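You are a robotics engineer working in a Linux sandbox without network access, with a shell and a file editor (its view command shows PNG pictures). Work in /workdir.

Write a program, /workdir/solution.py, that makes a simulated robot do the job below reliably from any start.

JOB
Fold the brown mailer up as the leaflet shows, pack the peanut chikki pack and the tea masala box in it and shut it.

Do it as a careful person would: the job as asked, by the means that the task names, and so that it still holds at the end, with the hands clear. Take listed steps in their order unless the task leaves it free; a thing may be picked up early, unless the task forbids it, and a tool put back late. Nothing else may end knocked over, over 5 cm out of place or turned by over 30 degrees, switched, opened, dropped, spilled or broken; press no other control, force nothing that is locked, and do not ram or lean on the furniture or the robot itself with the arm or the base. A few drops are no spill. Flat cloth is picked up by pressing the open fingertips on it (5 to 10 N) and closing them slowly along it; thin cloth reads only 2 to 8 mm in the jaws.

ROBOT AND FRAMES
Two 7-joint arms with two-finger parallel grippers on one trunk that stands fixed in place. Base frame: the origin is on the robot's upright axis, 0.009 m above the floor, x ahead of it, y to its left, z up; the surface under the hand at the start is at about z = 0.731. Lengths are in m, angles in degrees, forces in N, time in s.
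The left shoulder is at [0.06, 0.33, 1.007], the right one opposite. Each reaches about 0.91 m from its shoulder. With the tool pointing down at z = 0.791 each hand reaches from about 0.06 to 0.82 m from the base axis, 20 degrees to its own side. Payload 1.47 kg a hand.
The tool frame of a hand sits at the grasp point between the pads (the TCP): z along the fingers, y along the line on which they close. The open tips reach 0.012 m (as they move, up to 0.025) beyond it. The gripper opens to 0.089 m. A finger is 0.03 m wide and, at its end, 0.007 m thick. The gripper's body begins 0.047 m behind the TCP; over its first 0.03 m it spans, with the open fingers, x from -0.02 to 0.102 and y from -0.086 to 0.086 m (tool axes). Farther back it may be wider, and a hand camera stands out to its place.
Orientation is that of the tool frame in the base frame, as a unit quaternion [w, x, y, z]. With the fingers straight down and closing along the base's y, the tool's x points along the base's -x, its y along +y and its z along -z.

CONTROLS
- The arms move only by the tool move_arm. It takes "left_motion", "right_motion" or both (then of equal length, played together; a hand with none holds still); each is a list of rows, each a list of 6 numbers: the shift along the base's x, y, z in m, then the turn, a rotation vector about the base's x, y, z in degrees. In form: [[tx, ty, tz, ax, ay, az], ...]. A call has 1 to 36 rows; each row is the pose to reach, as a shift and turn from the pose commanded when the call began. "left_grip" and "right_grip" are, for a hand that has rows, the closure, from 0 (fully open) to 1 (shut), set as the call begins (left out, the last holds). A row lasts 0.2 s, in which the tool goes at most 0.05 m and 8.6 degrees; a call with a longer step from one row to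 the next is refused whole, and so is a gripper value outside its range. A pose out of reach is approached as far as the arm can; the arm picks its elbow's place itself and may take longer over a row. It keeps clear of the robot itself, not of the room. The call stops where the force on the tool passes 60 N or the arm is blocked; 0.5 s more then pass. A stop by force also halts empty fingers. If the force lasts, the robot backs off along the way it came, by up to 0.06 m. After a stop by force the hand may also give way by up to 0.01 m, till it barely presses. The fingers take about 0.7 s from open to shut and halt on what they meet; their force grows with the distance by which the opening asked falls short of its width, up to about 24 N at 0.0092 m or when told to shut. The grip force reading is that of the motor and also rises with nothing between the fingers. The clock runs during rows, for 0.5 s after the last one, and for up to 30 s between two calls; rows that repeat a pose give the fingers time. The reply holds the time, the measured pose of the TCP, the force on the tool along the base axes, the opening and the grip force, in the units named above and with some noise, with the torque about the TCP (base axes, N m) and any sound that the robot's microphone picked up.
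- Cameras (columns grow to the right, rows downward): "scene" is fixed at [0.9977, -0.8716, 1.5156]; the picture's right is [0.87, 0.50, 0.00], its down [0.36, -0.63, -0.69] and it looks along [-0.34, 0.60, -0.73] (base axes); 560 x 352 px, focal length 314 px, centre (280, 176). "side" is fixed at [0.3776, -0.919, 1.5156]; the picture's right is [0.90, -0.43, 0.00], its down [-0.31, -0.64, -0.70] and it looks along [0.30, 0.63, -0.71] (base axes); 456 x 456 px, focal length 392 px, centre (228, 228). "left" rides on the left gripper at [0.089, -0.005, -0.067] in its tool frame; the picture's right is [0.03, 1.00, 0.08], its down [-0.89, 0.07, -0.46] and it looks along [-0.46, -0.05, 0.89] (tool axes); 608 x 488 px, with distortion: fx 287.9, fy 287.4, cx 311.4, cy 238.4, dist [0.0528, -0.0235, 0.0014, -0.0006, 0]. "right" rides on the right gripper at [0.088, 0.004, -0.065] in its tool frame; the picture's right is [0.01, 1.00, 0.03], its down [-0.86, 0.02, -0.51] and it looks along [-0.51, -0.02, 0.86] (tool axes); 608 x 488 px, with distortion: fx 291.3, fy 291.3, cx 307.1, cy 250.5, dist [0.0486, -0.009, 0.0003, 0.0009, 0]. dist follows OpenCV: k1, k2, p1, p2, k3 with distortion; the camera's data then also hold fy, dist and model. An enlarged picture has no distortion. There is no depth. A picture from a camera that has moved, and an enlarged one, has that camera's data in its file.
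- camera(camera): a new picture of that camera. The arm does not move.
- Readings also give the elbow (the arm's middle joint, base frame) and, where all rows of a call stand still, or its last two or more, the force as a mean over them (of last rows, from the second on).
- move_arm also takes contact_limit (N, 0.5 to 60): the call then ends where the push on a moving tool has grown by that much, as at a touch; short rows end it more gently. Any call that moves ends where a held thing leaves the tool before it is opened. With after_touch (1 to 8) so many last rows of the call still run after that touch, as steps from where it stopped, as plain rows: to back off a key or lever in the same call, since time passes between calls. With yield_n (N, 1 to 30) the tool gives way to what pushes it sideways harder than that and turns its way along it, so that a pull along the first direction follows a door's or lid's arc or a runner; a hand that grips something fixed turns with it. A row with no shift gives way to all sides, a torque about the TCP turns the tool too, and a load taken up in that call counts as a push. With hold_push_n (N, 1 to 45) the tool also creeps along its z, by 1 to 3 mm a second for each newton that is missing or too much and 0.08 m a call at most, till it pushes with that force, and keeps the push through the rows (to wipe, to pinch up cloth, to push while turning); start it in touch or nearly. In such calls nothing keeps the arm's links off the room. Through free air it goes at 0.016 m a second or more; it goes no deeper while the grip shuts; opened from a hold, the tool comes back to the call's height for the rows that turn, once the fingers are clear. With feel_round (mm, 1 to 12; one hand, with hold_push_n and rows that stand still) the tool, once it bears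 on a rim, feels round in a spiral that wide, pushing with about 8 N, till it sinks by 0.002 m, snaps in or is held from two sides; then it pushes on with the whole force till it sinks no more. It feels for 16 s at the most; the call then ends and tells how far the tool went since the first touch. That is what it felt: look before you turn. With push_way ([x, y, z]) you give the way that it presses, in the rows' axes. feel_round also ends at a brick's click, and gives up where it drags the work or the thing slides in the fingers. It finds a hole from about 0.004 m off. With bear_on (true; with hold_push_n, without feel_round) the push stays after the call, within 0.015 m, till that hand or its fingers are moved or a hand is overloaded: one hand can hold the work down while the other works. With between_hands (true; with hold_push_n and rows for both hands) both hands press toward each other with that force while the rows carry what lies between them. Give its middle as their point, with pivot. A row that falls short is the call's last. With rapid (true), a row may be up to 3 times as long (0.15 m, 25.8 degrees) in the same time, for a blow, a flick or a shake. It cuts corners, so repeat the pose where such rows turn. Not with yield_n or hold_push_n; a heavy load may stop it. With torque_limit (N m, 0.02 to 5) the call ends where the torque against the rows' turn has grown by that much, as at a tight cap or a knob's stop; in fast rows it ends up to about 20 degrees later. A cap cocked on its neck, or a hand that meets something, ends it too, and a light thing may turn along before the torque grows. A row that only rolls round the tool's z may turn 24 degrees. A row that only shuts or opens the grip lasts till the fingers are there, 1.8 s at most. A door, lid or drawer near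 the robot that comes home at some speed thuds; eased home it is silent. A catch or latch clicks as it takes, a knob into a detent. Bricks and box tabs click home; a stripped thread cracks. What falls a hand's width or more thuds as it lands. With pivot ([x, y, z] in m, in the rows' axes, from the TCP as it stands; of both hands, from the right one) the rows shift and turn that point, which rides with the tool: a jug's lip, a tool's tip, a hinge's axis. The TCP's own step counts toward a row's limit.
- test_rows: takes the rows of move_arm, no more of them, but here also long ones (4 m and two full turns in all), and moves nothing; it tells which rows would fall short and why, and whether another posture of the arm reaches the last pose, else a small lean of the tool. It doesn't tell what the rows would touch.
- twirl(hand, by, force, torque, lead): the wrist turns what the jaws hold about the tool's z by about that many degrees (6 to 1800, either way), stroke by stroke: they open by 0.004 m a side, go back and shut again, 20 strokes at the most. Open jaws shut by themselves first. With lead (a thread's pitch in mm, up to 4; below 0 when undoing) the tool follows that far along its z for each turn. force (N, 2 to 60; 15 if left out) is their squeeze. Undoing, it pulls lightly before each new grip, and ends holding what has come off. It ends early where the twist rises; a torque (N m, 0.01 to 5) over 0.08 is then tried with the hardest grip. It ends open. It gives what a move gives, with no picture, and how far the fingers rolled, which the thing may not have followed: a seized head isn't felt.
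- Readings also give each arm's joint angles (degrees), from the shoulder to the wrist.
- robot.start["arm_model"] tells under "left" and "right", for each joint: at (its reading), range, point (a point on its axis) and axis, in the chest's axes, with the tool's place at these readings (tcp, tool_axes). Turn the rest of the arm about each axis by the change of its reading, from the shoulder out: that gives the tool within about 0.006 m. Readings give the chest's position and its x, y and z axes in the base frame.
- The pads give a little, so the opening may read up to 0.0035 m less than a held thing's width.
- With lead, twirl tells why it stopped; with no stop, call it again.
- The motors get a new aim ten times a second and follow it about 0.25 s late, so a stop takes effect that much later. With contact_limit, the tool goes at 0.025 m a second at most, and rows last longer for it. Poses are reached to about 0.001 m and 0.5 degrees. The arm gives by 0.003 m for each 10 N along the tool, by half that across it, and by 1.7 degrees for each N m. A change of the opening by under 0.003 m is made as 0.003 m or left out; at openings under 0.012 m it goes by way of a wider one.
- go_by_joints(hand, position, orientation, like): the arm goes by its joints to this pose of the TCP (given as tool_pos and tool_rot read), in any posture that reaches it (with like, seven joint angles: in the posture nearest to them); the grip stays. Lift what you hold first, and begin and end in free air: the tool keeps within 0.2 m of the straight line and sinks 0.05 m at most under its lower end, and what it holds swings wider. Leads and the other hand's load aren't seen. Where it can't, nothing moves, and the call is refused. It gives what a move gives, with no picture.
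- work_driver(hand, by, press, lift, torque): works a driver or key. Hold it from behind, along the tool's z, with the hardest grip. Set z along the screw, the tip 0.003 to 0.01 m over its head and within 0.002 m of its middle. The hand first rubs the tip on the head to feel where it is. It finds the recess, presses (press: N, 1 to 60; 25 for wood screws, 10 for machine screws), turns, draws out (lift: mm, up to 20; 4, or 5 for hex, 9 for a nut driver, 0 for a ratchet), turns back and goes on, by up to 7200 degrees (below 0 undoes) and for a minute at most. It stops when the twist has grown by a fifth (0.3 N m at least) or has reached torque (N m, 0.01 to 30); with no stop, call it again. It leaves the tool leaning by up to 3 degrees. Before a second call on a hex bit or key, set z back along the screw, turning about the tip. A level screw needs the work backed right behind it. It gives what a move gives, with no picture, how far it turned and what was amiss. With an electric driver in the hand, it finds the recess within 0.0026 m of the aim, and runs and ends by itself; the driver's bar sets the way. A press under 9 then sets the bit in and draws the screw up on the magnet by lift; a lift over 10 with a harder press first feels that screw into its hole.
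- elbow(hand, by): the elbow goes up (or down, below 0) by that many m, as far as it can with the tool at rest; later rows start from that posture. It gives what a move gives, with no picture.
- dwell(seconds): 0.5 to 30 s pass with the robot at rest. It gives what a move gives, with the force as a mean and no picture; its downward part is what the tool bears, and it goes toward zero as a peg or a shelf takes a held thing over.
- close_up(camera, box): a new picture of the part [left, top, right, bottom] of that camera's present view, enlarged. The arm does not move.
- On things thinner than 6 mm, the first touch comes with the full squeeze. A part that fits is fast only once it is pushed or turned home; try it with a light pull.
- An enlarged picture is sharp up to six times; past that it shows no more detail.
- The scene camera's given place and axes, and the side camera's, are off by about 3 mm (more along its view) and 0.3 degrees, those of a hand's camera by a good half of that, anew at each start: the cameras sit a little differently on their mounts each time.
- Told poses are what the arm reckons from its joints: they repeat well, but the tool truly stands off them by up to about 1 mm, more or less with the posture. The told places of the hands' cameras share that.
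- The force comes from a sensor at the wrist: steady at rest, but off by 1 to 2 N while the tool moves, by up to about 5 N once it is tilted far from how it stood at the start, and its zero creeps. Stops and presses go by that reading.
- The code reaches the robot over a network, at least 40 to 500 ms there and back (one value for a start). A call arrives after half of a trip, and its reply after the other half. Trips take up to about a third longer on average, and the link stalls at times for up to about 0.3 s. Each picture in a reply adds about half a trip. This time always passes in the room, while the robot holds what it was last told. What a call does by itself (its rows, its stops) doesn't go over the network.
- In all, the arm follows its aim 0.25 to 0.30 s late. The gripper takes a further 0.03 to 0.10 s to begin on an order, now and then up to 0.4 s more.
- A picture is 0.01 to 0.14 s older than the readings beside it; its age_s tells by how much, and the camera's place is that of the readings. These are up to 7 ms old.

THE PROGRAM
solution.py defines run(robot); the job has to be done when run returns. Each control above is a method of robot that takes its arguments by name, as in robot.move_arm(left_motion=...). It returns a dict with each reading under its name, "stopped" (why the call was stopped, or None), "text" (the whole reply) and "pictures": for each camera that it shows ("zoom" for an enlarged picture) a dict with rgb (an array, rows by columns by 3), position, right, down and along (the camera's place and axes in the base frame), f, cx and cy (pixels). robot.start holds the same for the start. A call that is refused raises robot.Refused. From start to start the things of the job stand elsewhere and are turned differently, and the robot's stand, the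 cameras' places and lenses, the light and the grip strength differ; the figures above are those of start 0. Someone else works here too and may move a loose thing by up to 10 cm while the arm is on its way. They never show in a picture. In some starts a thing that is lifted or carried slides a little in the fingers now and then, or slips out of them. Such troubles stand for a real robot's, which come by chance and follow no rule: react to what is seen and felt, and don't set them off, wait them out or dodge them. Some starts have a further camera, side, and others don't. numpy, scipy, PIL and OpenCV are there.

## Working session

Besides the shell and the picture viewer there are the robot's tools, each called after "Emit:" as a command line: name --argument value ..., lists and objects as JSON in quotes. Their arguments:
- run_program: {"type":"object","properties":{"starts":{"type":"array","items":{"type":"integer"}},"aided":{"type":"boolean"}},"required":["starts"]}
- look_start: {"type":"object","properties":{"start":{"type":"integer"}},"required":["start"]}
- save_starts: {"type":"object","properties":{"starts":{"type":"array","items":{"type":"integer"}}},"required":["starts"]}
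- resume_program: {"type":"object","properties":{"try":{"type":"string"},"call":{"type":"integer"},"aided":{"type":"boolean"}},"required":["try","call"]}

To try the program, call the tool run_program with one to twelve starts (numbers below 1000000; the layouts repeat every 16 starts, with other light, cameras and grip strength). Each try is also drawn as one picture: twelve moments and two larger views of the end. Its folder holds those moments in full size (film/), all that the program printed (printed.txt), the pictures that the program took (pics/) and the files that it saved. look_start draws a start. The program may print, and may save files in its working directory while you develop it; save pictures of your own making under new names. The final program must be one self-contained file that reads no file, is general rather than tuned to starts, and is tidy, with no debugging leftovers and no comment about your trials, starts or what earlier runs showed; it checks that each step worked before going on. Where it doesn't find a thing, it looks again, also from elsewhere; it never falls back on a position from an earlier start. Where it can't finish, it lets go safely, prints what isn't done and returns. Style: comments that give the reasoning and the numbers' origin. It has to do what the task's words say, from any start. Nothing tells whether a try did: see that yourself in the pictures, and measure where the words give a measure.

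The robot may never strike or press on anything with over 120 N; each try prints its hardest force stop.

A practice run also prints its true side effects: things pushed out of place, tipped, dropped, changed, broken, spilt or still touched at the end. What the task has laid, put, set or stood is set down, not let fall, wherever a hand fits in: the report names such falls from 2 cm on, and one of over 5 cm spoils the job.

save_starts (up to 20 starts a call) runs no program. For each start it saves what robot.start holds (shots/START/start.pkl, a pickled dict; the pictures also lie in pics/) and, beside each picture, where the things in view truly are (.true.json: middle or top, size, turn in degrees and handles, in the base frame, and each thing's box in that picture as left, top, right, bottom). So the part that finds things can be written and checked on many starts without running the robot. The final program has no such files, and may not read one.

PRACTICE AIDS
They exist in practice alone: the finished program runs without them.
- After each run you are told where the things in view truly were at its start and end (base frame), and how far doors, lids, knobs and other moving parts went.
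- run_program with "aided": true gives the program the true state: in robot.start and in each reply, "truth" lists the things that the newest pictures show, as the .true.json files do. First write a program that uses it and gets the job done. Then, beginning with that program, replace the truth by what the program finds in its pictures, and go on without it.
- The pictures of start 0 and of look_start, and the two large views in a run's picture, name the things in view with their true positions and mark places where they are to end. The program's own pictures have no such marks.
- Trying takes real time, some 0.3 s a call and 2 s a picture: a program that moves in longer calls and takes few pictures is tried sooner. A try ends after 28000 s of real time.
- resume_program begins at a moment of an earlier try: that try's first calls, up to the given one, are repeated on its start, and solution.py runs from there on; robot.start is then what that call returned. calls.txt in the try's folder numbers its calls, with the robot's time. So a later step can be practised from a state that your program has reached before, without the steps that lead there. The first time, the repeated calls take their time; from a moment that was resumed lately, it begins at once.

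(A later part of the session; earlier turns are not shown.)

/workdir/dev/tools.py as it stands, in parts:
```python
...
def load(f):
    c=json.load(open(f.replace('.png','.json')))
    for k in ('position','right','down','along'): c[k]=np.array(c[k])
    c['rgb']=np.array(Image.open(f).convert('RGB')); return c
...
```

```bash
cd /workdir; cat dev/p3_job.py; cat dev/shim.py; cat dev/exp.py; cat dev/exp2.py
```

```text
# ---------------------------------------------------------------- holding the blank

@contextmanager
def holding(hand, way_in, grip, force):
    """The hand presses down at the end of `way_in` while the other one works."""
    hand.enter(way_in, grip=grip)
    if not (hand.bear(3 * W, within=12) and hand.bear(force * W, within=6)):
        raise Failed('the mailer could not be held down')
    yield
    hand.let_up()
    hand.leave(*way_in[::-1])


def holding_at(hand, u, v, grip):
    return holding(hand, [tip_on(np.array([u, v, w]), W, grip) for w in (100, 6)], 0, 38)


# ---------------------------------------------------------------- folding

def prise(hand, panel, edge, camera, push, spring, then=(), roll=0.0):
    """Crease a flap that lies flat on the table: a pad squeezes against its free edge and lifts it by friction."""
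    out, opening = heading(camera + 90), 75.0
    grip = turn(heading(camera), -5.5) @ turn(out, -roll) @ tool(camera)

    def edge_at(angle):
        shift, axes = panel_place(panel, {panel: angle})
        return shift + axes @ (*edge, 0.0), axes

    beside = tip_on(np.array([*edge, 0.0]) + 7 * out, W, grip, opening, [-1])
    hand.enter([moved(beside, 70 * W), moved(beside, 2 * W)], then, grip=opening)
    down = 3 * W if hand.bear(3 * W, within=3) else 0 * W
    hand.shift(-3 * out, step=3, settle=2)
    if not hand.bear(push * out + down, within=8):
        raise Failed(f'the edge of the {panel} was not felt')
    start, give = hand.aim[0] + hand.give() @ hand.force - edge_at(0)[0], hand.give()
    arc = []
    for angle in (2, *range(5, 56, 5)):
        point, axes = edge_at(angle)
        arc.append((start + point - give @ axes @ (push * out - spring * min(1, angle / 10) * W), grip))
    hand.go(*arc, settle=2)
    lifted = hand.force[2] < 0 or hand.force @ out > 1
    return lifted


def prise_wing(hand):
    prise(hand, 'left lid wing', (188, 136), 0, 6, 1.7, roll=10)
    hand.leave(moved(hand.aim, (0, 40, 0)), moved(hand.aim, (0, 60, 50)))


def raise_back_wall(hand):
    under = [tip_on(np.array([172, v, 2.0]), W, tool(0, 10, 52), 60, [-1]) for v in (145, 104)]
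    lift = [behind('left lid wing', (172, 105), {'back wall': wall, 'lid': 5, 'left lid wing': 38},
                   turn(V, -pitch) @ tool(0, 10, 52), 60, [-1]) for wall, pitch in between((2, 0), (130, 70))]
    hand.enter([moved(under[0], 60 * W), under[0]], lift, grip=60)
    hand.go(under[1], *lift, step=18, settle=2)
    SPY('top')
    hand.leave(*lift[:4:-1], moved(lift[5], (0, 75, 0)), moved(lift[5], (-60, 130, 60)))


def raise_front_wall(hand):
    under = [tip_on(np.array([u, 32, w]), W, tool(90, front), 60, [-1]) for u, w, front in ((-128, 40, 8), (-122, 2, 25), (-106, 2, 25))]
    lift = [behind('front wall', (-104, 32), {'front wall': wall}, tool(90, front, out), 60, [-1])
            for wall, front, out in between((22, 25, 0), (60, 15, 12), (133, 6, 15))]
    prise(hand, 'front wall', (-117, 32), 90, 10, 2.9, under + lift)
    SPY('prised')
    hand.go(*under, *lift, grip=60, step=15, settle=2)
    SPY('top')
    hand.leave(*lift[:3:-1], moved(lift[4], (-30, 0, 20)), moved(lift[4], (-40, 0, 80)))


def fold_back_ear(hand):
    wall = hand.mailer.folds['back wall']

    def grip(round_, lean):
        return turn(V, 90 - wall) @ turn(W, round_) @ tool(0, out=lean)

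    def hooked(ear, v):
        shift, axes = panel_place('left back ear', {'back wall': wall, 'left back ear': ear})
        return put(shift + axes @ (88, v, 0), grip(52, 55), (-15.5, 0, tip_z(0) - 20))

    path = [hooked(ear, v) for ear, v in between((-10, 155), (-10, 139), (45, 137))]
    path += [behind('left back ear', (79, v), {'back wall': wall, 'left back ear': ear}, grip(round_, lean))
             for ear, v, round_, lean in between((55, 122, 52, 52), (95, 120, 60, 40), (180, 127, 80, 45))]
    hand.enter([moved(path[0], (-40, 50, 70)), path[0]], path)
    hand.go(*path, step=15, settle=2)
    SPY('top')
    hand.leave(*path[:-13:-1], moved(path[-12], (0, 25, 0)), moved(path[-12], (-30, 60, 70)))


def fold_front_ear(hand):
    wall = hand.mailer.folds['front wall']
    path = [behind('left front ear', (-79, 126), {'front wall': wall, 'left front ear': ear}, tool(0, 90 - wall + front, 22))
            for ear, front in between((-20, 3), (90, 0), (180, -10))]
    hand.enter([moved(path[0], (-40, 20, 70)), path[0]], path)
    hand.go(*path, step=15, settle=2)
    SPY('top')
    hand.leave(*path[:-13:-1], moved(path[-12], (0, 25, 0)), moved(path[-12], (-20, 40, 70)))


def holding_ears(hand):
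    folds = hand.mailer.folds

    def on_ears(part):
        points = []
        for wall, u in (('front', -103), ('back', 103)):
            angle = folds[wall + ' wall'] + part * (91 - folds[wall + ' wall'])
            shift, axes = panel_place(f'left {wall} ear', {wall + ' wall': angle, f'left {wall} ear': folds[f'{hand.name} {wall} ear']})
            points.append(shift + axes @ (u, 133, 0))
        span = points[1] - points[0]
        opening = np.linalg.norm(span) - 9
        return tips_at(np.mean(points, axis=0), tool(90, np.degrees(np.arctan2(span[2], span[0]))), opening), opening
    pose, opening = on_ears(0)
    hand.enter([moved(pose, (-30, 30, 50)), moved(pose, 6 * W)], grip=opening)
    for part in np.linspace(0, 1, 6):
        pose, opening = on_ears(part)
        hand.go(moved(pose, -2 * W), grip=opening, step=3, settle=2)
    return hand.bear(20 * W, within=8)


def side_wall_pose(outer, fold, along, front, out, opening, finger):
    folds = {'left outer wall': outer, 'left wall top': fold / 2, 'left inner wall': fold / 2}
    return behind('left inner wall', (0, 163.3 + along), folds, tool(0, front, out), opening, [finger])


def raise_side_wall(hand):
    under = [tip_on(np.array([0, v, w]), W, tool(0, front, out), 60, [-1])
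             for v, w, front, out in ((235, 40, 5, 8), (229, 2, 15, 25), (212, 2, 15, 25))]
    lift = [side_wall_pose(*key, 60, -1) for key in between((5, 25, 46, 20, 30), (25, 32, 40, 30, 45), (90, 35, 40, 30, 45), (90, 100, 40, 30, 35))]
    prise(hand, 'left wall top', (0, 223.5), 0, 6, 1.7, under + lift)
    SPY('prised')
    hand.go(*under, *lift, grip=60, step=18, settle=2)
    SPY('top')
    back = [side_wall_pose(*key, 60, -1) for key in between((90, 100, 40, 30, 35), (30, 35, 40, 30, 45))]
    hand.go(*back, moved(back[-1], (0, 70, 30)))


def lock_side_wall(hand):
    push = [side_wall_pose(*key, 50, 1) for key in between((20, 30, 36, 30, 50), (85, 85, 36, 30, 47))]
    hand.go(*push, grip=50, settle=2)
    SPY('over')
    for fold in (100, 115, 130, 145, 160, 170, 180):
        folds = {'left outer wall': 90, 'left wall top': max(fold / 2, min(90, fold - 40)), 'left inner wall': min(fold / 2, max(fold - 90, 40))}
        shift, axes = panel_place('left inner wall', folds)
        inner = shift + axes @ (0, 163.3 + 36, -CARD / 2)
        out = (180 - fold) / 2
        opening = (94.5 - inner[1]) / cos(out)
        hand.go(put(inner, tool(0, 30 - 10 * (fold - 100) / 80, out), (0, opening / 2, tip_z(opening))), grip=opening, step=3, settle=2)
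        SPY('roll %d' % fold)


# ================================================================ dev shim
np.set_printoptions(precision=1, suppress=True, linewidth=200)
LOG = open('log.txt', 'w')
def log(*a): print(*a, file=LOG, flush=True)
def short(n): return ''.join(w[0] for w in n.split())
import sys
class Spy:
    def __init__(s, robot):
        s.r = robot; s.Refused = robot.Refused; s.hands = {}; s.verbose = vars(robot).get("verbose", 1); s.start = dict(robot.start)
        if 'left_tool_pos' not in s.start: s.start.update(robot.dwell(seconds=.5))
        s.start.setdefault('arm_model', ARM_MODEL); s.start.setdefault('chest position', [0, 0, 1.007])
    def __getattr__(s, n): return getattr(s.r, n)
def _wrap(name):
    f = getattr(Hand, name)
    def g(self, *a, **k):
        r = f(self, *a, **k); fr = sys._getframe(1); names = []
        while fr and len(names) < 3: names.append(fr.f_code.co_name); fr = fr.f_back
        txt = [l[:260] for l in self.reply['text'].split('\n') if l and not l.startswith(('time_s', 'left_', 'right_', 'chest', 'left joints', 'right joints'))]
        hits = ''
        if name == 'swing_for' and self.dbg[0] < 12: txt.append('poor reach %.0f %s' % (self.dbg[0], np.round(self.dbg[1])))
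        if getattr(self.robot.r, 'local', 0) is True:
            hits = ' '.join('%s-%s:%.0f' % (*kk, v) for kk, v in self.robot.r.hits.items() if v > .2 and (kk[0][0] == self.name[0].upper() or kk[0][2:] not in ('finger', 'pad'))); self.robot.r.hits = {}
        if self.robot.verbose > 1 or txt or (self.robot.verbose and 'bear' not in names and 'let_up' not in names and (hits or names[0] not in ('enter', 'leave'))):
            log('#%d' % self.robot.r._n, name if name != 'go' else '', '<'.join(n for n in names[:2] if n not in ('g', 'shift')), self.name[0], self.pose[0], 'F', self.force, 'o%.0f' % self.opening, txt or '', hits)
        return r
    setattr(Hand, name, g)
_wrap('go'); _wrap('swing_for')
CAMS = {}
def zoom(hand, P, half=110, camera='scene'):
    if getattr(hand.robot.r, 'local', 0) is True: return
    if camera not in CAMS: CAMS.update(hand.robot.camera(camera=camera)['pictures'])
    cam = CAMS[camera]; d = hand.to_base((np.array(P, float), np.eye(3)))[0] / 1000 - cam['position']; w = d @ cam['along']
    c = np.array([cam['cx'] + cam['f'] * (d @ cam['right']) / w, cam['cy'] + cam['f'] * (d @ cam['down']) / w]); H, Wd = cam['rgb'].shape[:2]
    r = half / 1000 * cam['f'] / w; rx = r * Wd / H
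    hand.robot.close_up(camera=camera, box=[max(0, int(c[0] - rx)), max(0, int(c[1] - r)), min(Wd, int(c[0] + rx)), min(H, int(c[1] + r))])
def true_state(robot, mailer, cams=('scene',), tag='', take=True):
    th = {}
    for c in cams:
        rep = robot.camera(camera=c); CAMS.update(rep['pictures'])
        for t in rep['truth']: th[t['name'].replace('brown mailer ', '')] = t
    folds = dict(mailer.folds); folds.update({n: t['now'] for n, t in th.items() if n in folds})
    a, b = [], []
    for n, t in th.items():
        if n in folds and PANELS[n][0] == 'base' or (n in folds and ('wall' in n or n in ('lid', 'lid flap')) and abs(folds[PANELS[n][0]]) < 1 and abs(folds.get(PANELS[PANELS[n][0]][0], 0)) < 1):
            a.append(PANELS[n][1]); b.append(t['pivot'])
    if 'brown mailer' in th: a.append((0, 0)); b.append(th['brown mailer']['centre'])
    origin, yaw = mailer.origin, mailer.yaw
    if len(a) > 1:
        b = np.array(b) * 1000; za = np.array(a, float) @ [1, 1j]; zb = b[:, :2] @ [1, 1j]
        q = ((zb - zb.mean()) * np.conj(za - za.mean())).sum(); q /= abs(q); o = zb.mean() - q * za.mean()
        origin, yaw = np.array([o.real, o.imag, mailer.origin[2] or b[:, 2].mean() - 1.5]), np.degrees(np.angle(q))
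    log('  TRUTH', tag, '#%d' % robot.r._n, ' '.join('%s=%.0f' % (short(n), t['now']) for n, t in sorted(th.items()) if n in folds and abs(t['now']) > 1.5), '|', origin, '%.1f' % yaw)
    if take: mailer.origin, mailer.yaw, mailer.folds = origin, yaw, folds
    return th
def begin(robot, home=True):
    robot = Spy(robot); mailer = Mailer(); true_state(robot, mailer)
    global SPY; SPY = lambda t='', cams=('scene',): true_state(robot, mailer, cams, t, take=False)
    L, R = Hand(robot, mailer, 'left'), Hand(robot, mailer, 'right')
    if home:
        for h in sorted((L, R), key=lambda h: -h.side * h.to_base((STANDBY, np.eye(3)))[0][1]): h.swing_for([(STANDBY, tool(90))])
    near, far = sorted((L, R), key=lambda h: np.linalg.norm(h.to_base((np.array([176, 136, 0]), np.eye(3)))[0] - h.arm.points[0]))
    return robot, mailer, near, far
def run(robot):
    robot, mailer, near, far = begin(robot); T = lambda t: true_state(robot, mailer, tag=t)
    with holding_at(far, 145, 55, tool(0, 30, 10)): prise_wing(near); T('wing')
    with holding_at(far, -38, 45, tool(90, 35, 10)): raise_back_wall(near); T('back raised')
    with holding_at(far, 27, 35, tool(115, 0, 12)):
        raise_front_wall(near); T('front raised')
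        fold_back_ear(near); T('back ear')
        fold_front_ear(near); T('front ear')
    with holding_at(near, 0, 50, tool(90, 0, 12)):
        fold_back_ear(far); T('back ear')
        fold_front_ear(far); T('front ear')
    holding_ears(far); T('held')
    raise_side_wall(near); T('side')
    lock_side_wall(near)
def run(robot):
    robot, mailer, near, far = begin(robot); T = lambda t: true_state(robot, mailer, tag=t)
    with holding_at(far, 145, 55, tool(0, 30, 10)): prise_wing(near); T('wing')
    with holding_at(far, -38, 45, tool(90, 35, 10)): raise_back_wall(near); T('back raised')
    with holding_at(far, 27, 35, tool(115, 0, 12)):
        raise_front_wall(near); T('front raised')
        P = lambda a: behind('front wall', (-104, 50), {'front wall': a}, tool(90, 12), 60, [-1])
        arc = lambda a, b: [P(x[0]) for x in between([a], [b])]
        near.enter([moved(P(40), (-30, 0, 70)), P(40)], arc(40, 130), grip=60)
        for a, b in ((40, 75), (75, 90), (90, 105), (105, 120), (120, 131)): near.go(*arc(a, b), settle=3); SPY()
        near.go(*arc(131, 40), settle=2); SPY('2nd')
        near.go(*arc(40, 131)); robot.dwell(seconds=25); near.go(*arc(131, 40), settle=2); SPY('dwell')
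        near.shift((0, 0, 75)); near.shift((20, 0, 0)); near.go(tip_on(np.array([-55, 55, 30]), W, tool(90), 60, [1]), settle=2); near.tare()
        for u, w in ((-82, 30), (-100, 24)):
            near.go(tip_on(np.array([u, 55, w]), W, tool(90), 60, [1]), step=8, settle=3); SPY('pushed back')
        near.go(tip_on(np.array([-60, 55, 30]), W, tool(90), 60, [1]), settle=3); SPY('rest')
        for a in (90, 110, 131):
            near.go(*arc(35, a), settle=2); near.go(*arc(a, 35)); SPY('after %d' % a)
        near.leave(moved(P(35), (-30, 0, 80)))
```

```bash
cd /workdir; cat dev/sim.py; cat dev/loc.py; cat dev/z.py; cat dev/log.sh; cat dev/exp3.py; ls runs
```

```text
"""My own rough model of the cell, for designing motions (not used by the solution)."""
import numpy as np, mujoco, pickle, json, glob, cv2
from scipy.spatial.transform import Rotation as Rot
from PIL import Image
f=lambda a:' '.join('%.6g'%x for x in np.ravel(a))
class Refused(Exception): pass
def things(s):
    th={}
    for fn in glob.glob('/workdir/shots/%d/pics/*.true.json'%s):
        for t in json.load(open(fn))['things']: th[t['name']]=t
    return th
def panels():
    P={}
    rect=lambda a,b,c,d:[(a,c),(b,c),(b,d),(a,d)]
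    P['base']=(None,None,None,[rect(-54,54,-93,93)],0)
    P['front wall']=('base',(-54,0),(0,1),[rect(-106,-54,-90,90),rect(-117,-106,11,90),rect(-117,-106,-90,-11)],180)
    P['back wall']=('base',(54,0),(0,-1),[rect(54,117,-90,90)],180)
    P['lid']=('back wall',(117,0),(0,-1),[rect(117,221,-81,81)],164)
    P['lid flap']=('lid',(221,0),(0,-1),[[(221,77),(260,77),(272,71),(278,58),(278,-58),(272,-71),(260,-77),(221,-77)]],154)
    for n,s in (('left ',1),('right ',-1)):
        m=lambda p,k=1:[(k*a,s*b) for a,b in p]
        ear=[(57,90),(114.5,90),(113,115),(99.5,139.5),(61,139.5),(57,135.5)]
        P[n+'front ear']=('front wall',(-85,90*s),(s,0),[m(ear,-1)],57)
        P[n+'back ear']=('back wall',(85,90*s),(s,0),[m(ear)],57)
        P[n+'outer wall']=('base',(0,93*s),(s,0),[m([(54,93),(55.5,100),(55.5,156),(-55.5,156),(-55.5,100),(-54,93)])],108)
        P[n+'wall top']=(n+'outer wall',(0,156*s),(s,0),[m(rect(-51.5,51.5,156,163.3))],103)
        P[n+'inner wall']=(n+'wall top',(0,163.3*s),(s,0),[m([(51,163.3),(48.5,223.5),(-48.5,223.5),(-51,163.3)])],102)
        P[n+'lid wing']=('lid',(170,81*s),(s,0),[m([(119.5,81),(121,92),(128,106),(144,123),(163,136),(197,136),(215,81)])],95)
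    return P
def build(s,mu_pad,mu_card,pose=None):
    st=pickle.load(open('/workdir/shots/%d/start.pkl'%s,'rb')); th=things(s); meshes=[]; eq=[]; act=[]
    def mesh(v):
        meshes.append('<mesh name="m%d" vertex="%s"/>'%(len(meshes),f(np.array(v)/1000))); return 'type="mesh" mesh="m%d"'%(len(meshes)-1)
    zt=th['brown mailer']['foot_top_z'][0]; c=th['brown mailer']['centre']; yaw=th['brown mailer']['yaw']+90
    if pose: c=pose[:2]; yaw=pose[2]
    P=panels()
    def panel(n):
        par,piv,ax,polys,L=P[n]
        x='<body name="%s" %s>'%(n,'pos="%s" euler="0 0 %g"'%(f([c[0],c[1],zt+.0015]),yaw) if par is None else '')
        x+='<freejoint/>' if par is None else '<joint name="%s" pos="%s 0" axis="%s 0" range="-100 172" armature="2e-5" damping="%g" solimplimit=".99 .999 .001" solreflimit=".004 1"/>'%(n,f(np.array(piv)/1000),f(ax),L*3e-5)
        for i,p in enumerate(polys): x+='<geom name="%s:%d" %s density="170" friction="%g" rgba=".75 .58 .36 1"/>'%(n,i,mesh([(a,b,z) for a,b in p for z in (-1.5,1.5)]),mu_card)
        return x+''.join(panel(k) for k in P if P[k][0]==n)+'</body>'
    w='<geom name="table" type="plane" size="2 2 1" pos="0 0 %g" friction=".3" rgba=".45 .47 .5 1"/>'%zt+panel('base')
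    for n,col in (('peanut chikki pack','.9 .4 .1 1'),('tea masala box','.1 .4 .2 1')):
        t=th[n]; w+='<body name="%s" pos="%s" euler="0 0 %g"><freejoint/><geom name="%s" type="box" size="%s" mass=".06" friction=".4" rgba="%s"/></body>'%(n,f([t['centre'][0],t['centre'][1],zt+t['size'][2]/2]),t['yaw'],n,f(np.array(t['size'])/2),col)
    for h,bit in (('left',2),('right',4)):
        m=st['arm_model'][h]; pt=np.array(m['point'])+[0,0,1.007]; tcp=np.array(m['tcp'])+[0,0,1.007]
        R=Rot.from_matrix(np.array(m['tool_axes']).T); q=R.as_quat()[[3,0,1,2]]; zax=R.as_matrix()[:,2]
        col='contype="%d" conaffinity="%d"'%(bit,7-bit); W=col+' rgba=".9 .9 .9 1" mass="0" friction=".5"'; B=col+' rgba=".2 .2 .2 1" friction=".6"'
        for i in range(7):
            w+='<body name="%s%d" gravcomp="1"><inertial pos="%s" mass="1" diaginertia=".003 .003 .003"/><joint name="%s%d" pos="%s" axis="%s" ref="%g" armature=".1"/>'%(h,i,f(pt[i]),h,i,f(pt[i]),f(m['axis'][i]),m['at'][i])
            kp=[1500,1500,1000,1000,1000,800,800][i]*.88; act.append('<position joint="%s%d" kp="%g" kv="%g"/>'%(h,i,kp,kp*.1))
            if i==2: w+='<geom name="%s upper" type="capsule" fromto="%s %s" size=".055" %s/>'%(h,f(pt[1]),f(pt[3]),W)
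            if i==4: w+='<geom name="%s fore" type="capsule" fromto="%s %s" size=".05" %s/>'%(h,f(pt[3]),f(pt[5]),W)
            if i==5: w+='<geom name="%s wrist" type="capsule" fromto="%s %s" size=".042" %s/>'%(h,f(pt[6]-.03*zax),f(pt[6]-.11*zax),W)
        w+='<body name="%s tool" gravcomp="1" pos="%s" quat="%s"><inertial pos="0 0 0" mass="1" diaginertia=".003 .003 .003"/>'%(h,f(tcp),f(q))
        for a,k in zip(np.eye(3),(5900,5900,3000)): w+='<joint type="slide" axis="%s" stiffness="%g" damping="%g"/>'%(f(a),k,k*.05)
        for a in np.eye(3): w+='<joint axis="%s" stiffness="34" damping="2"/>'%f(a)
        w+='<body gravcomp="1">'
        for i,(x,y,z0,z1) in enumerate(((20,44,-47,-56),(22,51,-56,-85),(26,49,-85,-112),(33,33,-112,-150))): w+='<geom name="%s %d body" type="box" size="%s" pos="0 0 %g" %s/>'%(h,i,f(np.array([x,y,(z0-z1)/2])/1000),(z0+z1)/2000,W.replace('mass="0"','mass=".02"'))
        w+='<geom name="%s cam" type="box" size=".012 .012 .012" pos=".094 0 -.078" euler="0 -29 0" mass="0" %s/><geom name="%s stalk" type="capsule" size=".006" fromto=".09 0 -.08 .03 0 -.115" mass="0" %s/>'%(h,B,h,B)
        w+='<geom name="%s xbox" type="box" size=".012 .021 .021" pos="-.047 0 -.095" mass="0" %s/>'%(h,B)
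        for k in (1,-1):
            n='%s f%d'%(h,k); yz=lambda p:[(a*x,k*y,z) for x,y,z in p for a in (1,-1)]
            w+='<body gravcomp="1"><joint name="%s" pos="0 %g -.0909" axis="%d 0 0" armature=".005" damping=".1"/><geom name="%s knuckle" %s mass=".03" %s/>'%(n,k*.035,k,n,mesh(yz([(6,35,-97),(6,83,-75),(6,86,-69),(6,76,-45),(6,66,-46),(6,32,-86)])),B)
            w+='<body gravcomp="1"><joint name="%sb" pos="0 %g -.04886" axis="%d 0 0" armature=".005"/>'%(n,k*.070465,-k)
            y0=44.45; t=11.7
            w+='<geom name="%s finger" %s mass=".04" %s/>'%(n,mesh(yz([(12,y0+1,t),(12,y0+6,t),(15.5,y0+1,t-4),(15.5,y0+6,t-4),(5,y0+13,t-9),(8,y0+13,t-14),(15.5,y0+1,t-40),(15.5,y0+6,t-40),(8,y0+4,t-50),(8,y0+31,t-57),(8,y0+24,t-67),(8,y0+31,t-65)])),B)
            w+='<geom name="%s pad" type="box" size=".015 .002 .0185" pos="0 %g %g" mass="0" %s rgba=".35 .2 .2 1" friction="%g" priority="1"/></body></body>'%(n,k*(y0+2)/1000,(t-1.2-18.5)/1000,col,mu_pad)
            eq.append('<joint joint1="%sb" joint2="%s" solref=".004 1" solimp=".99 .999 .001"/>'%(n,n))
        eq.append('<joint joint1="%s f-1" joint2="%s f1" solref=".004 1" solimp=".99 .999 .001"/>'%(h,h))
        act.append('<position joint="%s f1" kp="30" kv=".5" forcerange="-2.5 2.5"/>'%h)
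        w+='</body>'*9
    for n in ('left','right'): eq.append('<connect name="%s latch" body1="%s inner wall" body2="base" anchor="0 0 0" active="false" solref=".004 1" solimp=".98 .99 .001"/>'%(n,n))
    xml='<mujoco><option timestep=".002" integrator="implicitfast" cone="elliptic" impratio="20"/><default><geom solref=".004 1" solimp=".99 .998 .001"/></default><asset>%s</asset><worldbody>%s</worldbody><equality>%s</equality><actuator>%s</actuator></mujoco>'%(''.join(meshes),w,''.join(eq),''.join(act))
    return mujoco.MjModel.from_xml_string(xml),st,P,th
HANDS=('left','right')
class Robot:
    Refused=Refused; local=True; trace=None
    def __init__(s,start,keep=.55,stiff=1.,mu_pad=.9,mu_card=.4,pose=None):
        s.m,s.st,s.P,s.th=build(start,mu_pad,mu_card,pose); m=s.m; s.d=mujoco.MjData(m); s.k=mujoco.MjData(m); s._n=0
        s.names=[n for n in s.P if n!='base']; s.jid=np.array([m.joint(n).id for n in s.names]); s.qa=m.jnt_qposadr[s.jid]
        s.My=np.array([s.P[n][4] for n in s.names])*1e-3*stiff; s.keep=keep; s.mx=np.zeros(len(s.names)); s.mn=s.mx.copy(); s.peak=s.mx.copy()
        s.aq={h:m.jnt_qposadr[m.joint(h+'0').id]+np.arange(7) for h in HANDS}; s.av={h:m.jnt_dofadr[m.joint(h+'0').id]+np.arange(7) for h in HANDS}
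        s.q={h:s.d.qpos[s.aq[h]].copy() for h in HANDS}; s.g={h:0. for h in HANDS}; s.gt=dict(s.g)
        s.rng=np.radians(s.st['arm_model']['left']['range']); s.hits={}; s.frames=[]; s.F={h:np.zeros(3) for h in HANDS}; s.film=None
        s.gn=[m.geom(i).name for i in range(m.ngeom)]; s.side=np.array([(m.geom_contype[i]==2)+2*(m.geom_contype[i]==4) for i in range(m.ngeom)])
        s.tick(5); s.cmd={h:s.fk(h,s.q[h]) for h in HANDS}
        s.start=dict(s.read(),arm_model=s.st['arm_model'],pictures=s.st['pictures'])
    def fk(s,h,q):
        s.k.qpos[s.aq[h]]=q; mujoco.mj_kinematics(s.m,s.k); b=s.k.body(h+' tool'); return b.xpos.copy(),b.xmat.reshape(3,3).copy()
    def ik(s,h,p,R,q,it=12):
        q=q.copy(); j=s.m.joint(h+'0').id
        for _ in range(it):
            p0,R0=s.fk(h,q); e=np.r_[(p-p0)/.3,Rot.from_matrix(R@R0.T).as_rotvec()]
            if np.abs(e).max()<2e-5: break
            ax=s.k.xaxis[j:j+7]; J=np.vstack([np.cross(ax,p0-s.k.xanchor[j:j+7]).T/.3,ax.T])
            d=J.T@np.linalg.solve(J@J.T+1e-3*np.eye(6),e); q=np.clip(q+d*min(1,.2/np.abs(d).max()),s.rng[:,0],s.rng[:,1])
        return q,np.linalg.norm(e)*.3
    def tick(s,n):
        m,d=s.m,s.d; y=np.radians(8)
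        for _ in range(n):
            for i,h in enumerate(HANDS):
                s.g[h]+=np.clip(s.gt[h]-s.g[h],-.025,.025); d.ctrl[8*i:8*i+7]=s.q[h]; d.ctrl[8*i+7]=s.g[h]
            for _ in range(2):
                a=d.qpos[s.qa]; s.peak=np.maximum(s.peak,a); up=a>s.mx; s.mx=np.maximum(s.mx,a); r=s.keep*np.maximum(s.mx-y,0)
                s.mn=np.where(up,r,np.minimum(s.mn,a)); r2=r-s.keep*np.maximum(r-y-s.mn,0)
                m.qpos_spring[s.qa]=r2; m.jnt_stiffness[s.jid]=s.My/np.maximum(np.maximum(s.mx-r,r2-s.mn),1.3*y)
                mujoco.mj_step(m,d,5)
            for n_,k in (('left',1),('right',-1)):
                e=m.equality(n_+' latch').id
                if not d.eq_active[e]:
                    b=d.body(n_+' inner wall'); c=d.body('base'); loc=np.array([0,k*.2235,0]); p=c.xmat.reshape(3,3).T@(b.xpos+b.xmat.reshape(3,3)@loc-c.xpos)
                    if .0845<k*p[1]<.089 and p[2]<.0042:
                        m.eq_data[e,:3]=loc; m.eq_data[e,3:6]=p; d.eq_active[e]=1; s.sound='click'
            s.F={h:np.zeros(3) for h in HANDS}; f6=np.zeros(6); G=d.contact.geom
            for i in np.nonzero(s.side[G].sum(1))[0] if d.ncon else []:
                mujoco.mj_contactForce(m,d,i,f6); F=d.contact.frame[i].reshape(3,3).T@f6[:3]; a,b=G[i]
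                if s.side[a]: s.F[HANDS[s.side[a]-1]]-=F
                if s.side[b]: s.F[HANDS[s.side[b]-1]]+=F
                if not s.side[a]: a,b=b,a
                key=(s.gn[a][0].upper()+'.'+s.gn[a].split()[-1],''.join(x[0] for x in s.gn[b].split()) if ' ' in s.gn[b] and not s.side[b] else s.gn[b].split(':')[0]); s.hits[key]=max(s.hits.get(key,0),f6[0])
            if s.film and d.time>=s.film[0]: s.film[0]=d.time+s.film[1]; s.snap(*s.film[2:])
    def angles(s): return dict(zip(s.names,np.degrees(s.d.qpos[s.qa])))
    def truth(s):
        out=[]
        for n,b,dy in (('brown mailer','base',-90),('peanut chikki pack',)*2+(0,),('tea masala box',)*2+(0,)):
            b=s.d.body(b); R=b.xmat.reshape(3,3); sz=s.th[n]['size']
            out.append(dict(name=n,centre=b.xpos.tolist(),size=sz,yaw=np.degrees(np.arctan2(R[1,0],R[0,0]))+dy,tilt=np.degrees(np.arccos(min(1,R[2,2]))),foot_top_z=[b.xpos[2]-sz[2]/2,b.xpos[2]+sz[2]/2]))
        for n,a in s.angles().items():
            b=s.d.body(n); out.append(dict(name='brown mailer '+n,now=a,pivot=(b.xpos+b.xmat.reshape(3,3)@np.r_[s.P[n][1],0]/1000).tolist()))
        return out
    def read(s,stopped=None,note=''):
        r=dict(stopped=stopped,time_s=s.d.time,pictures={},truth=s.truth())
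        if getattr(s,'sound',None): note+='\nsound: '+s.sound; s.sound=None
        for h in HANDS:
            b=s.d.body(h+' tool'); r[h+'_tool_pos']=b.xpos.tolist(); r[h+'_tool_rot']=b.xquat.tolist(); r[h+'_ft_force']=s.F[h].tolist()
            a=s.d.joint(h+' f1').qpos[0]; r[h+'_opening']=2*(.055*np.sin(.7008-a)+.035-.026015); r[h+'_joint angles']=np.degrees(s.d.qpos[s.aq[h]]).round(1).tolist(); r[h+'_grasp_force']=0
        r['text']=note; return r
    def move_arm(s,left_motion=None,right_motion=None,left_grip=None,right_grip=None,contact_limit=None,**kw):
        s._n+=1; rows={h:np.array(r,float) for h,r in zip(HANDS,(left_motion,right_motion)) if r is not None}; note=''; stopped=None
        for h,g in zip(HANDS,(left_grip,right_grip)):
            if g is not None:
                assert h in rows and 0<=g<=1
                s.gt[h]=.7008-np.arcsin(((1-g)*.0889/2-.008985)/.055)+(.08 if g>=1 else 0)*0
        for h,r in rows.items():
            assert len(r)<=36; r=np.vstack([np.zeros(6),r]); R=Rot.from_rotvec(r[:,3:],degrees=True)
            if np.linalg.norm(np.diff(r[:,:3],axis=0),axis=1).max()>.05 or np.degrees((R[1:]*R[:-1].inv()).magnitude()).max()>8.6: raise Refused('step')
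        c0=dict(s.cmd); F0=dict(s.F)
        for i in range(len(next(iter(rows.values())))):
            q0=dict(s.q); q1={}; n=10; prev=dict(s.cmd)
            for h,r in rows.items():
                s.cmd[h]=(c0[h][0]+r[i,:3],Rot.from_rotvec(r[i,3:],degrees=True).as_matrix()@c0[h][1]); q1[h],e=s.ik(h,*s.cmd[h],s.q[h],25)
                if e>.002: note='%s hand out of reach row %d by %.0f q %s'%(h,i,e*1000,np.degrees(q1[h]).round())
                n=max(n,int(np.abs(q1[h]-q0[h]).max()/.03))
                if contact_limit: n=max(n,int(np.linalg.norm(s.cmd[h][0]-prev[h][0])/.0005))
            for k in range(1,n+1):
                for h in rows: s.q[h]=q0[h]+(q1[h]-q0[h])*k/n
                s.tick(1)
                if max(np.linalg.norm(s.F[h]) for h in HANDS)>60: stopped='force'
                if contact_limit and max(np.linalg.norm(s.F[h]-F0[h]) for h in rows)>contact_limit: stopped='touch'
                if stopped: break
            if s.trace and s.trace[0]<=s._n<=s.trace[1] and i%s.trace[2]==0: print(' ',s._n,i,*[(s.d.body('base').xmat.reshape(3,3).T@s.F[h]).round(1) for h in rows],' '.join('%s=%.0f'%(''.join(w[0] for w in n.split()),a) for n,a in s.angles().items() if abs(a)>1))
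            if stopped:
                for h in HANDS: s.q[h]=s.d.qpos[s.aq[h]].copy(); s.cmd[h]=s.fk(h,s.q[h])
                note+=' stopped '+stopped; break
        if 'reach' in note:
            for h in rows: s.cmd[h]=s.fk(h,s.q[h])
        s.tick(25)
        while any(abs(s.g[h]-s.gt[h])>1e-6 for h in HANDS): s.tick(10)
        return s.read(stopped,note)
    def go_by_joints(s,hand,position,orientation,like=None):
        s._n+=1; h=hand; R=Rot.from_quat(np.array(orientation)[[1,2,3,0]]).as_matrix(); q0=s.q[h]
        q1,e=s.ik(h,np.array(position),R,q0 if like is None else np.radians(like),100)
        if e>.002: raise Refused('no way')
        n=int(np.abs(q1-q0).max()/.03)+5
        for k in range(1,n+1): s.q[h]=q0+(q1-q0)*k/n; s.tick(1)
        s.cmd[h]=(np.array(position),R); s.tick(25); return s.read()
    def dwell(s,seconds): s._n+=1; s.tick(int(min(seconds,1)*50)); return s.read()
    def camera(s,camera): s._n+=1; return dict(truth=s.truth(),pictures={})
    def close_up(s,**k): s._n+=1; return {}
    def snap(s,label='',az=-120,el=25,dist=.9,at=(0,0,.07),fov=.5,size=(320,256)):
        b=s.d.body('base'); Rb=b.xmat.reshape(3,3); yaw=np.arctan2(Rb[1,0],Rb[0,0]); az=np.radians(az)+yaw; el=np.radians(el)
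        back=np.array([np.cos(az)*np.cos(el),np.sin(az)*np.cos(el),np.sin(el)]); right=np.array([-np.sin(az),np.cos(az),0]); up=np.cross(back,right)
        W,H=size; x,y=np.meshgrid((np.arange(W)-W/2)/W*fov,(H/2-np.arange(H))/W*fov); v=(-back+x[...,None]*right+y[...,None]*up).reshape(-1,3); v/=np.linalg.norm(v,axis=1)[:,None]
        gid=np.zeros(W*H,np.int32); ds=np.zeros(W*H); nr=np.zeros(W*H*3)
        mujoco.mj_multiRay(s.m,s.d,b.xpos+Rb@np.array(at)+dist*back,v.ravel(),None,True,-1,gid,ds,nr,W*H,5.)
        nr=nr.reshape(-1,3); l=back*.5+np.array([0,0,.7])+right*.35; sh=.4+.6*np.abs(nr@l/np.linalg.norm(l))
        im=(s.m.geom_rgba[gid,:3]*sh[:,None]*255*(gid>=0)[:,None]).reshape(H,W,3); g=s.m.geom_bodyid[gid].reshape(H,W)
        im[:-1,:-1][(g[:-1,:-1]!=g[1:,:-1])|(g[:-1,:-1]!=g[:-1,1:])]*=.55; im=im.astype(np.uint8)
        cv2.putText(im,'%s %.1f'%(label,s.d.time),(3,13),0,.45,(255,255,0),1); s.frames.append(im)
    def sheet(s,cols=4,out='/workdir/dev/a.png'):
        fr=s.frames+[s.frames[0]*0]*(-len(s.frames)%cols); Image.fromarray(np.vstack([np.hstack(fr[i:i+cols]) for i in range(0,len(fr),cols)])).save(out)
"run solution.py in my local sim: loc.py START [film t0 dt n az el] ; options k=v"
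import sys,os; sys.path.insert(0,'/workdir/dev'); sys.path.insert(0,'/workdir'); os.makedirs('/tmp/loc%s'%sys.argv[1],exist_ok=True); os.chdir('/tmp/loc%s'%sys.argv[1])
import sim, solution, traceback
kw={a.split('=')[0]:eval(a.split('=')[1]) for a in sys.argv[2:] if '=' in a}; film=kw.pop('film',None); quiet=kw.pop('q',0); since=kw.pop('since',0)
v=kw.pop('v',1); sim.Robot.trace=kw.pop('trace',None); until=kw.pop('until',9999); r=sim.Robot(int(sys.argv[1]),**kw); r.verbose=v
if 1:
    mv=r.move_arm
    def move(**k):
        if r._n>=until: raise KeyboardInterrupt
        r.film=[r.d.time+film[2]*.5,film[2],str(r._n+1),*film[3:]] if film and film[0]<=r._n+1<=film[1] else None
        return mv(**k)
    r.move_arm=move
try: solution.run(r)
except KeyboardInterrupt: pass
except Exception: traceback.print_exc(limit=-2)
for l in open('log.txt'):
    if l[0]=='#' and (int(l[1:].split()[0])<since or quiet and not any(x in l for x in ('reach','stopped','.knuckle','.body','.cam','.xbox','.stalk','.wrist','.fore','.upper'))): continue
    print(l.rstrip()[:230])
print('t',r.d.time)
if r.frames: r.frames=r.frames[:20]; r.sheet(4)
import sys; sys.path.insert(0,'/workdir/dev')
from tools import *
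import argparse
ap=argparse.ArgumentParser(); ap.add_argument('-d',default=None); ap.add_argument('-p',default='*zoom'); ap.add_argument('-c',type=int,default=3); ap.add_argument('-s',type=float,default=1); ap.add_argument('-g',type=float,default=0.65); ap.add_argument('-n',default=':')
a=ap.parse_args(); os.chdir('/workdir')
d=glob.glob('runs/%03d_*'%int(a.d))[0] if a.d else last()
fs=sorted(sum([glob.glob(d+'/pics/'+p+'.png') for p in a.p.split(',')],[])) if a.p!='film' else sorted(glob.glob(d+'/film/*.png'))
print(len(fs)); fs=[fs[int(i)] for i in a.n.split(',')] if ':' not in a.n else eval('fs[%s]'%a.n)
sheet(fs,min(a.c,len(fs)),scale=a.s,gamma=a.g)
cd /workdir; d=$(ls -d runs/* | sort -t/ -k2 -n | tail -1); echo $d; cat $d/log.txt | cut -c1-${1:-400}; tail -5 $d/printed.txt | cut -c1-300; date
def run(robot):
    robot, mailer, near, far = begin(robot, False); hand = near
    under = [tip_on(np.array([172, v, 2.0]), W, tool(0, 10, 52), 60, [-1]) for v in (145, 104)]
    lift = [behind('left lid wing', (172, 105), {'back wall': wall, 'lid': 5, 'left lid wing': 38},
                   turn(V, -pitch) @ tool(0, 10, 52), 60, [-1]) for wall, pitch in between((2, 0), (130, 70))]
    hand.tare()
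    for p in [under[1]] + lift[:10]:
        hand.go(p, step=18, settle=2); SPY('', ('scene', 'left'))
002_start2
003_start2
004_start2
005_start2
006_start2
007_start2
008_start2
009_start2
010_start2
011_start2
012_start2
013_start2
014_start2
015_start2
```

View /workdir/start0/pics/000_scene.png

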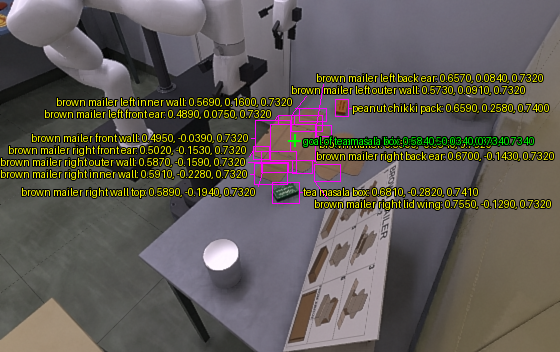

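View /workdir/dev/blank.png

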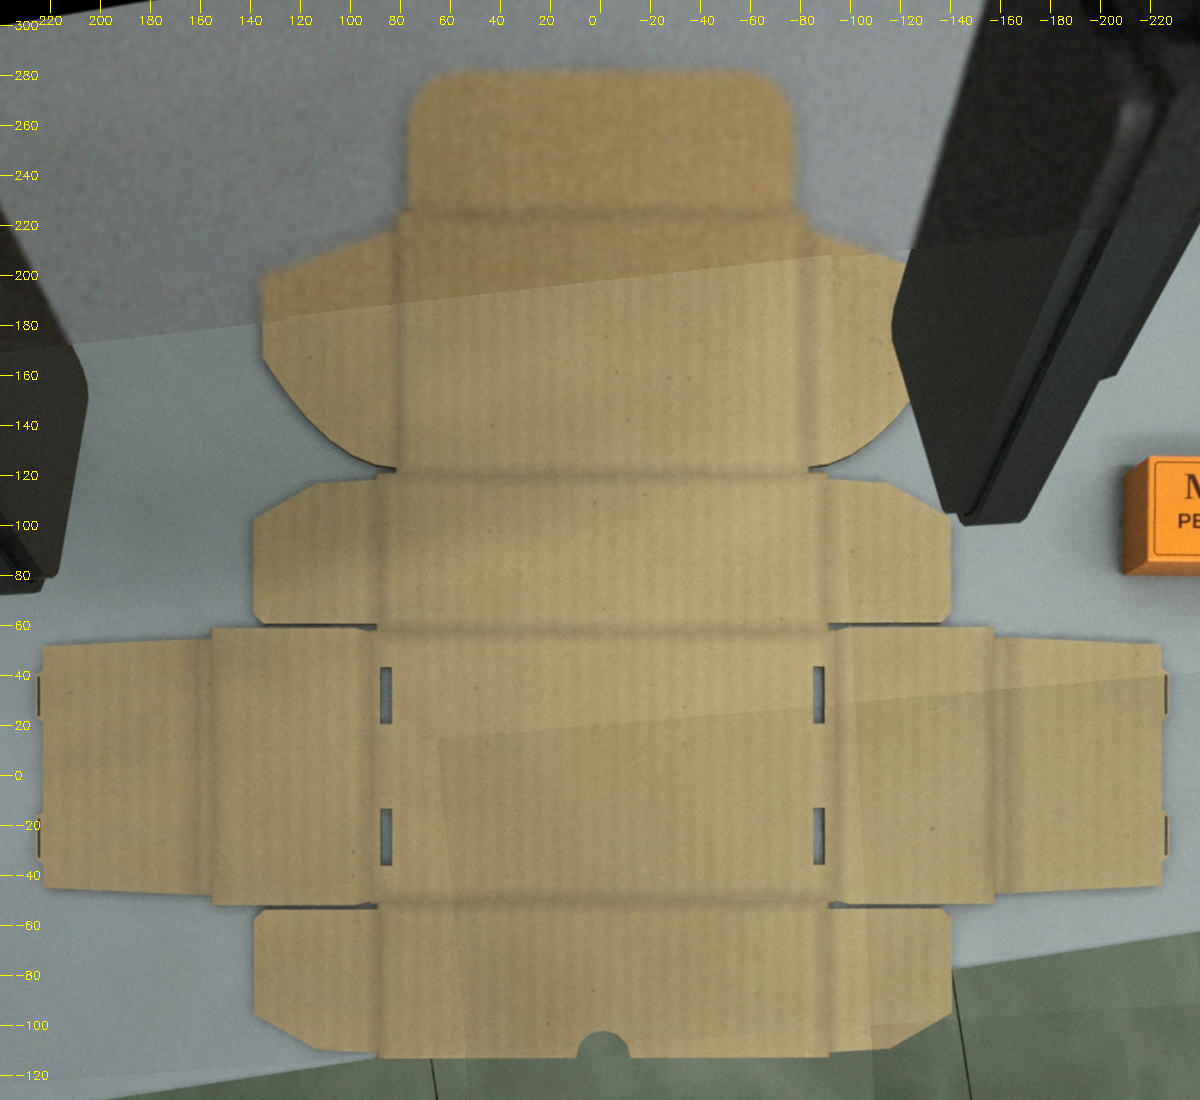

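```bash
cd /workdir; grep TRUTH runs/015_start2/log.txt | cut -c1-150; grep TRUTH runs/014_start2/log.txt | cut -c1-150; python3 -c "
import json
t=json.load(open('shots/2/pics/000_scene.true.json'))
for x in t['things'][:3]: print(x)
print([ (x['name'][13:],x.get('range')) for x in t['things']])
"
```

```text
  TRUTH  #2 llw=26 | [556.1 118.8 749.5] -4.3
  TRUTH  #5 llw=31 | [556.1 118.8 749.5] -4.3
  TRUTH  #8 bw=4 llw=38 | [556.  118.9 749.5] -4.3
  TRUTH  #11 bw=10 llw=41 l=3 | [556.  118.9 749.5] -4.3
  TRUTH  #14 bw=14 llw=47 l=5 | [556.  118.9 749.5] -4.3
  TRUTH  #17 bw=19 llw=53 l=7 | [556.  118.9 749.5] -4.3
  TRUTH  #20 bw=25 llw=56 l=7 | [556.  118.9 749.5] -4.3
  TRUTH  #23 bw=31 llw=59 l=7 | [556.  118.9 749.5] -4.3
  TRUTH  #26 bw=7 llw=30 l=-2 | [556.  118.9 749.5] -4.3
  TRUTH  #29 bw=7 llw=30 | [556.  119.  749.5] -4.3
  TRUTH  #32 bw=7 llw=30 | [556.  119.  749.5] -4.3
  TRUTH  #35 bw=7 llw=30 | [556.  119.  749.5] -4.3
  TRUTH  #2  | [556.6 119.1 749.5] -4.3
  TRUTH wing #19 llw=26 | [557.  119.1 749.5] -4.2
  TRUTH top #31 bw=28 | [556.  119.  749.5] -4.3
  TRUTH back raised #33 bw=28 | [556.  119.  749.5] -4.3
  TRUTH prised #53 bw=28 | [557.4 119.1 749.5] -5.3
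  TRUTH top #55 bw=28 | [558.9 119.  749.5] -5.6
  TRUTH front raised #57 bw=28 | [559.  119.2 749.5] -5.7
  TRUTH  #61 bw=28 | [559.  119.3 749.5] -5.5
  TRUTH  #63 bw=28 | [559.  119.3 749.5] -5.5
  TRUTH  #65 bw=28 | [559.  119.3 749.5] -5.5
  TRUTH  #67 bw=28 | [559.  119.3 749.5] -5.5
  TRUTH  #69 bw=28 | [559.  119.3 749.5] -5.5
  TRUTH 2nd #71 bw=28 | [559.  119.3 749.5] -5.6
  TRUTH dwell #75 bw=28 | [559.  119.3 749.5] -5.6
  TRUTH pushed back #80 bw=28 | [559.  119.3 749.5] -5.6
  TRUTH pushed back #82 bw=28 | [559.  119.3 749.5] -5.6
  TRUTH rest #84 bw=28 | [559.  119.3 749.5] -5.6
  TRUTH after 90 #87 bw=28 | [559.  119.3 749.5] -5.6
  TRUTH after 110 #90 bw=28 | [559.  119.3 749.5] -5.6
  TRUTH after 131 #93 bw=28 | [559.  119.3 749.5] -5.6
{'name': 'brown mailer', 'centre': [0.557, 0.119, 0.751], 'size': [0.186, 0.108, 0.003], 'yaw': -94.0, 'tilt': 0, 'foot_top_z': [0.75, 0.753], 'box': [189, 170, 237, 220]}
{'name': 'peanut chikki pack', 'centre': [0.634, -0.141, 0.759], 'size': [0.088, 0.041, 0.018], 'yaw': -95.0, 'tilt': 0, 'foot_top_z': [0.75, 0.768], 'box': [254, 238, 280, 275]}
{'name': 'brown mailer inside', 'top': [0.561, 0.119, 0.753], 'size': [0.142, 0.081], 'yaw': -94.0}
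[('', None), (' pack', None), ('inside', None), ('x', None), ('right front ear', None), ('right inner wall', None), ('right wall top', None), ('right outer wall', None), ('front wall', None), ('right back ear', None), ('left front ear', None), ('left inner wall', None), ('left wall top', None), ('left outer wall', None), ('back wall', None), ('right lid wing', None)]
```

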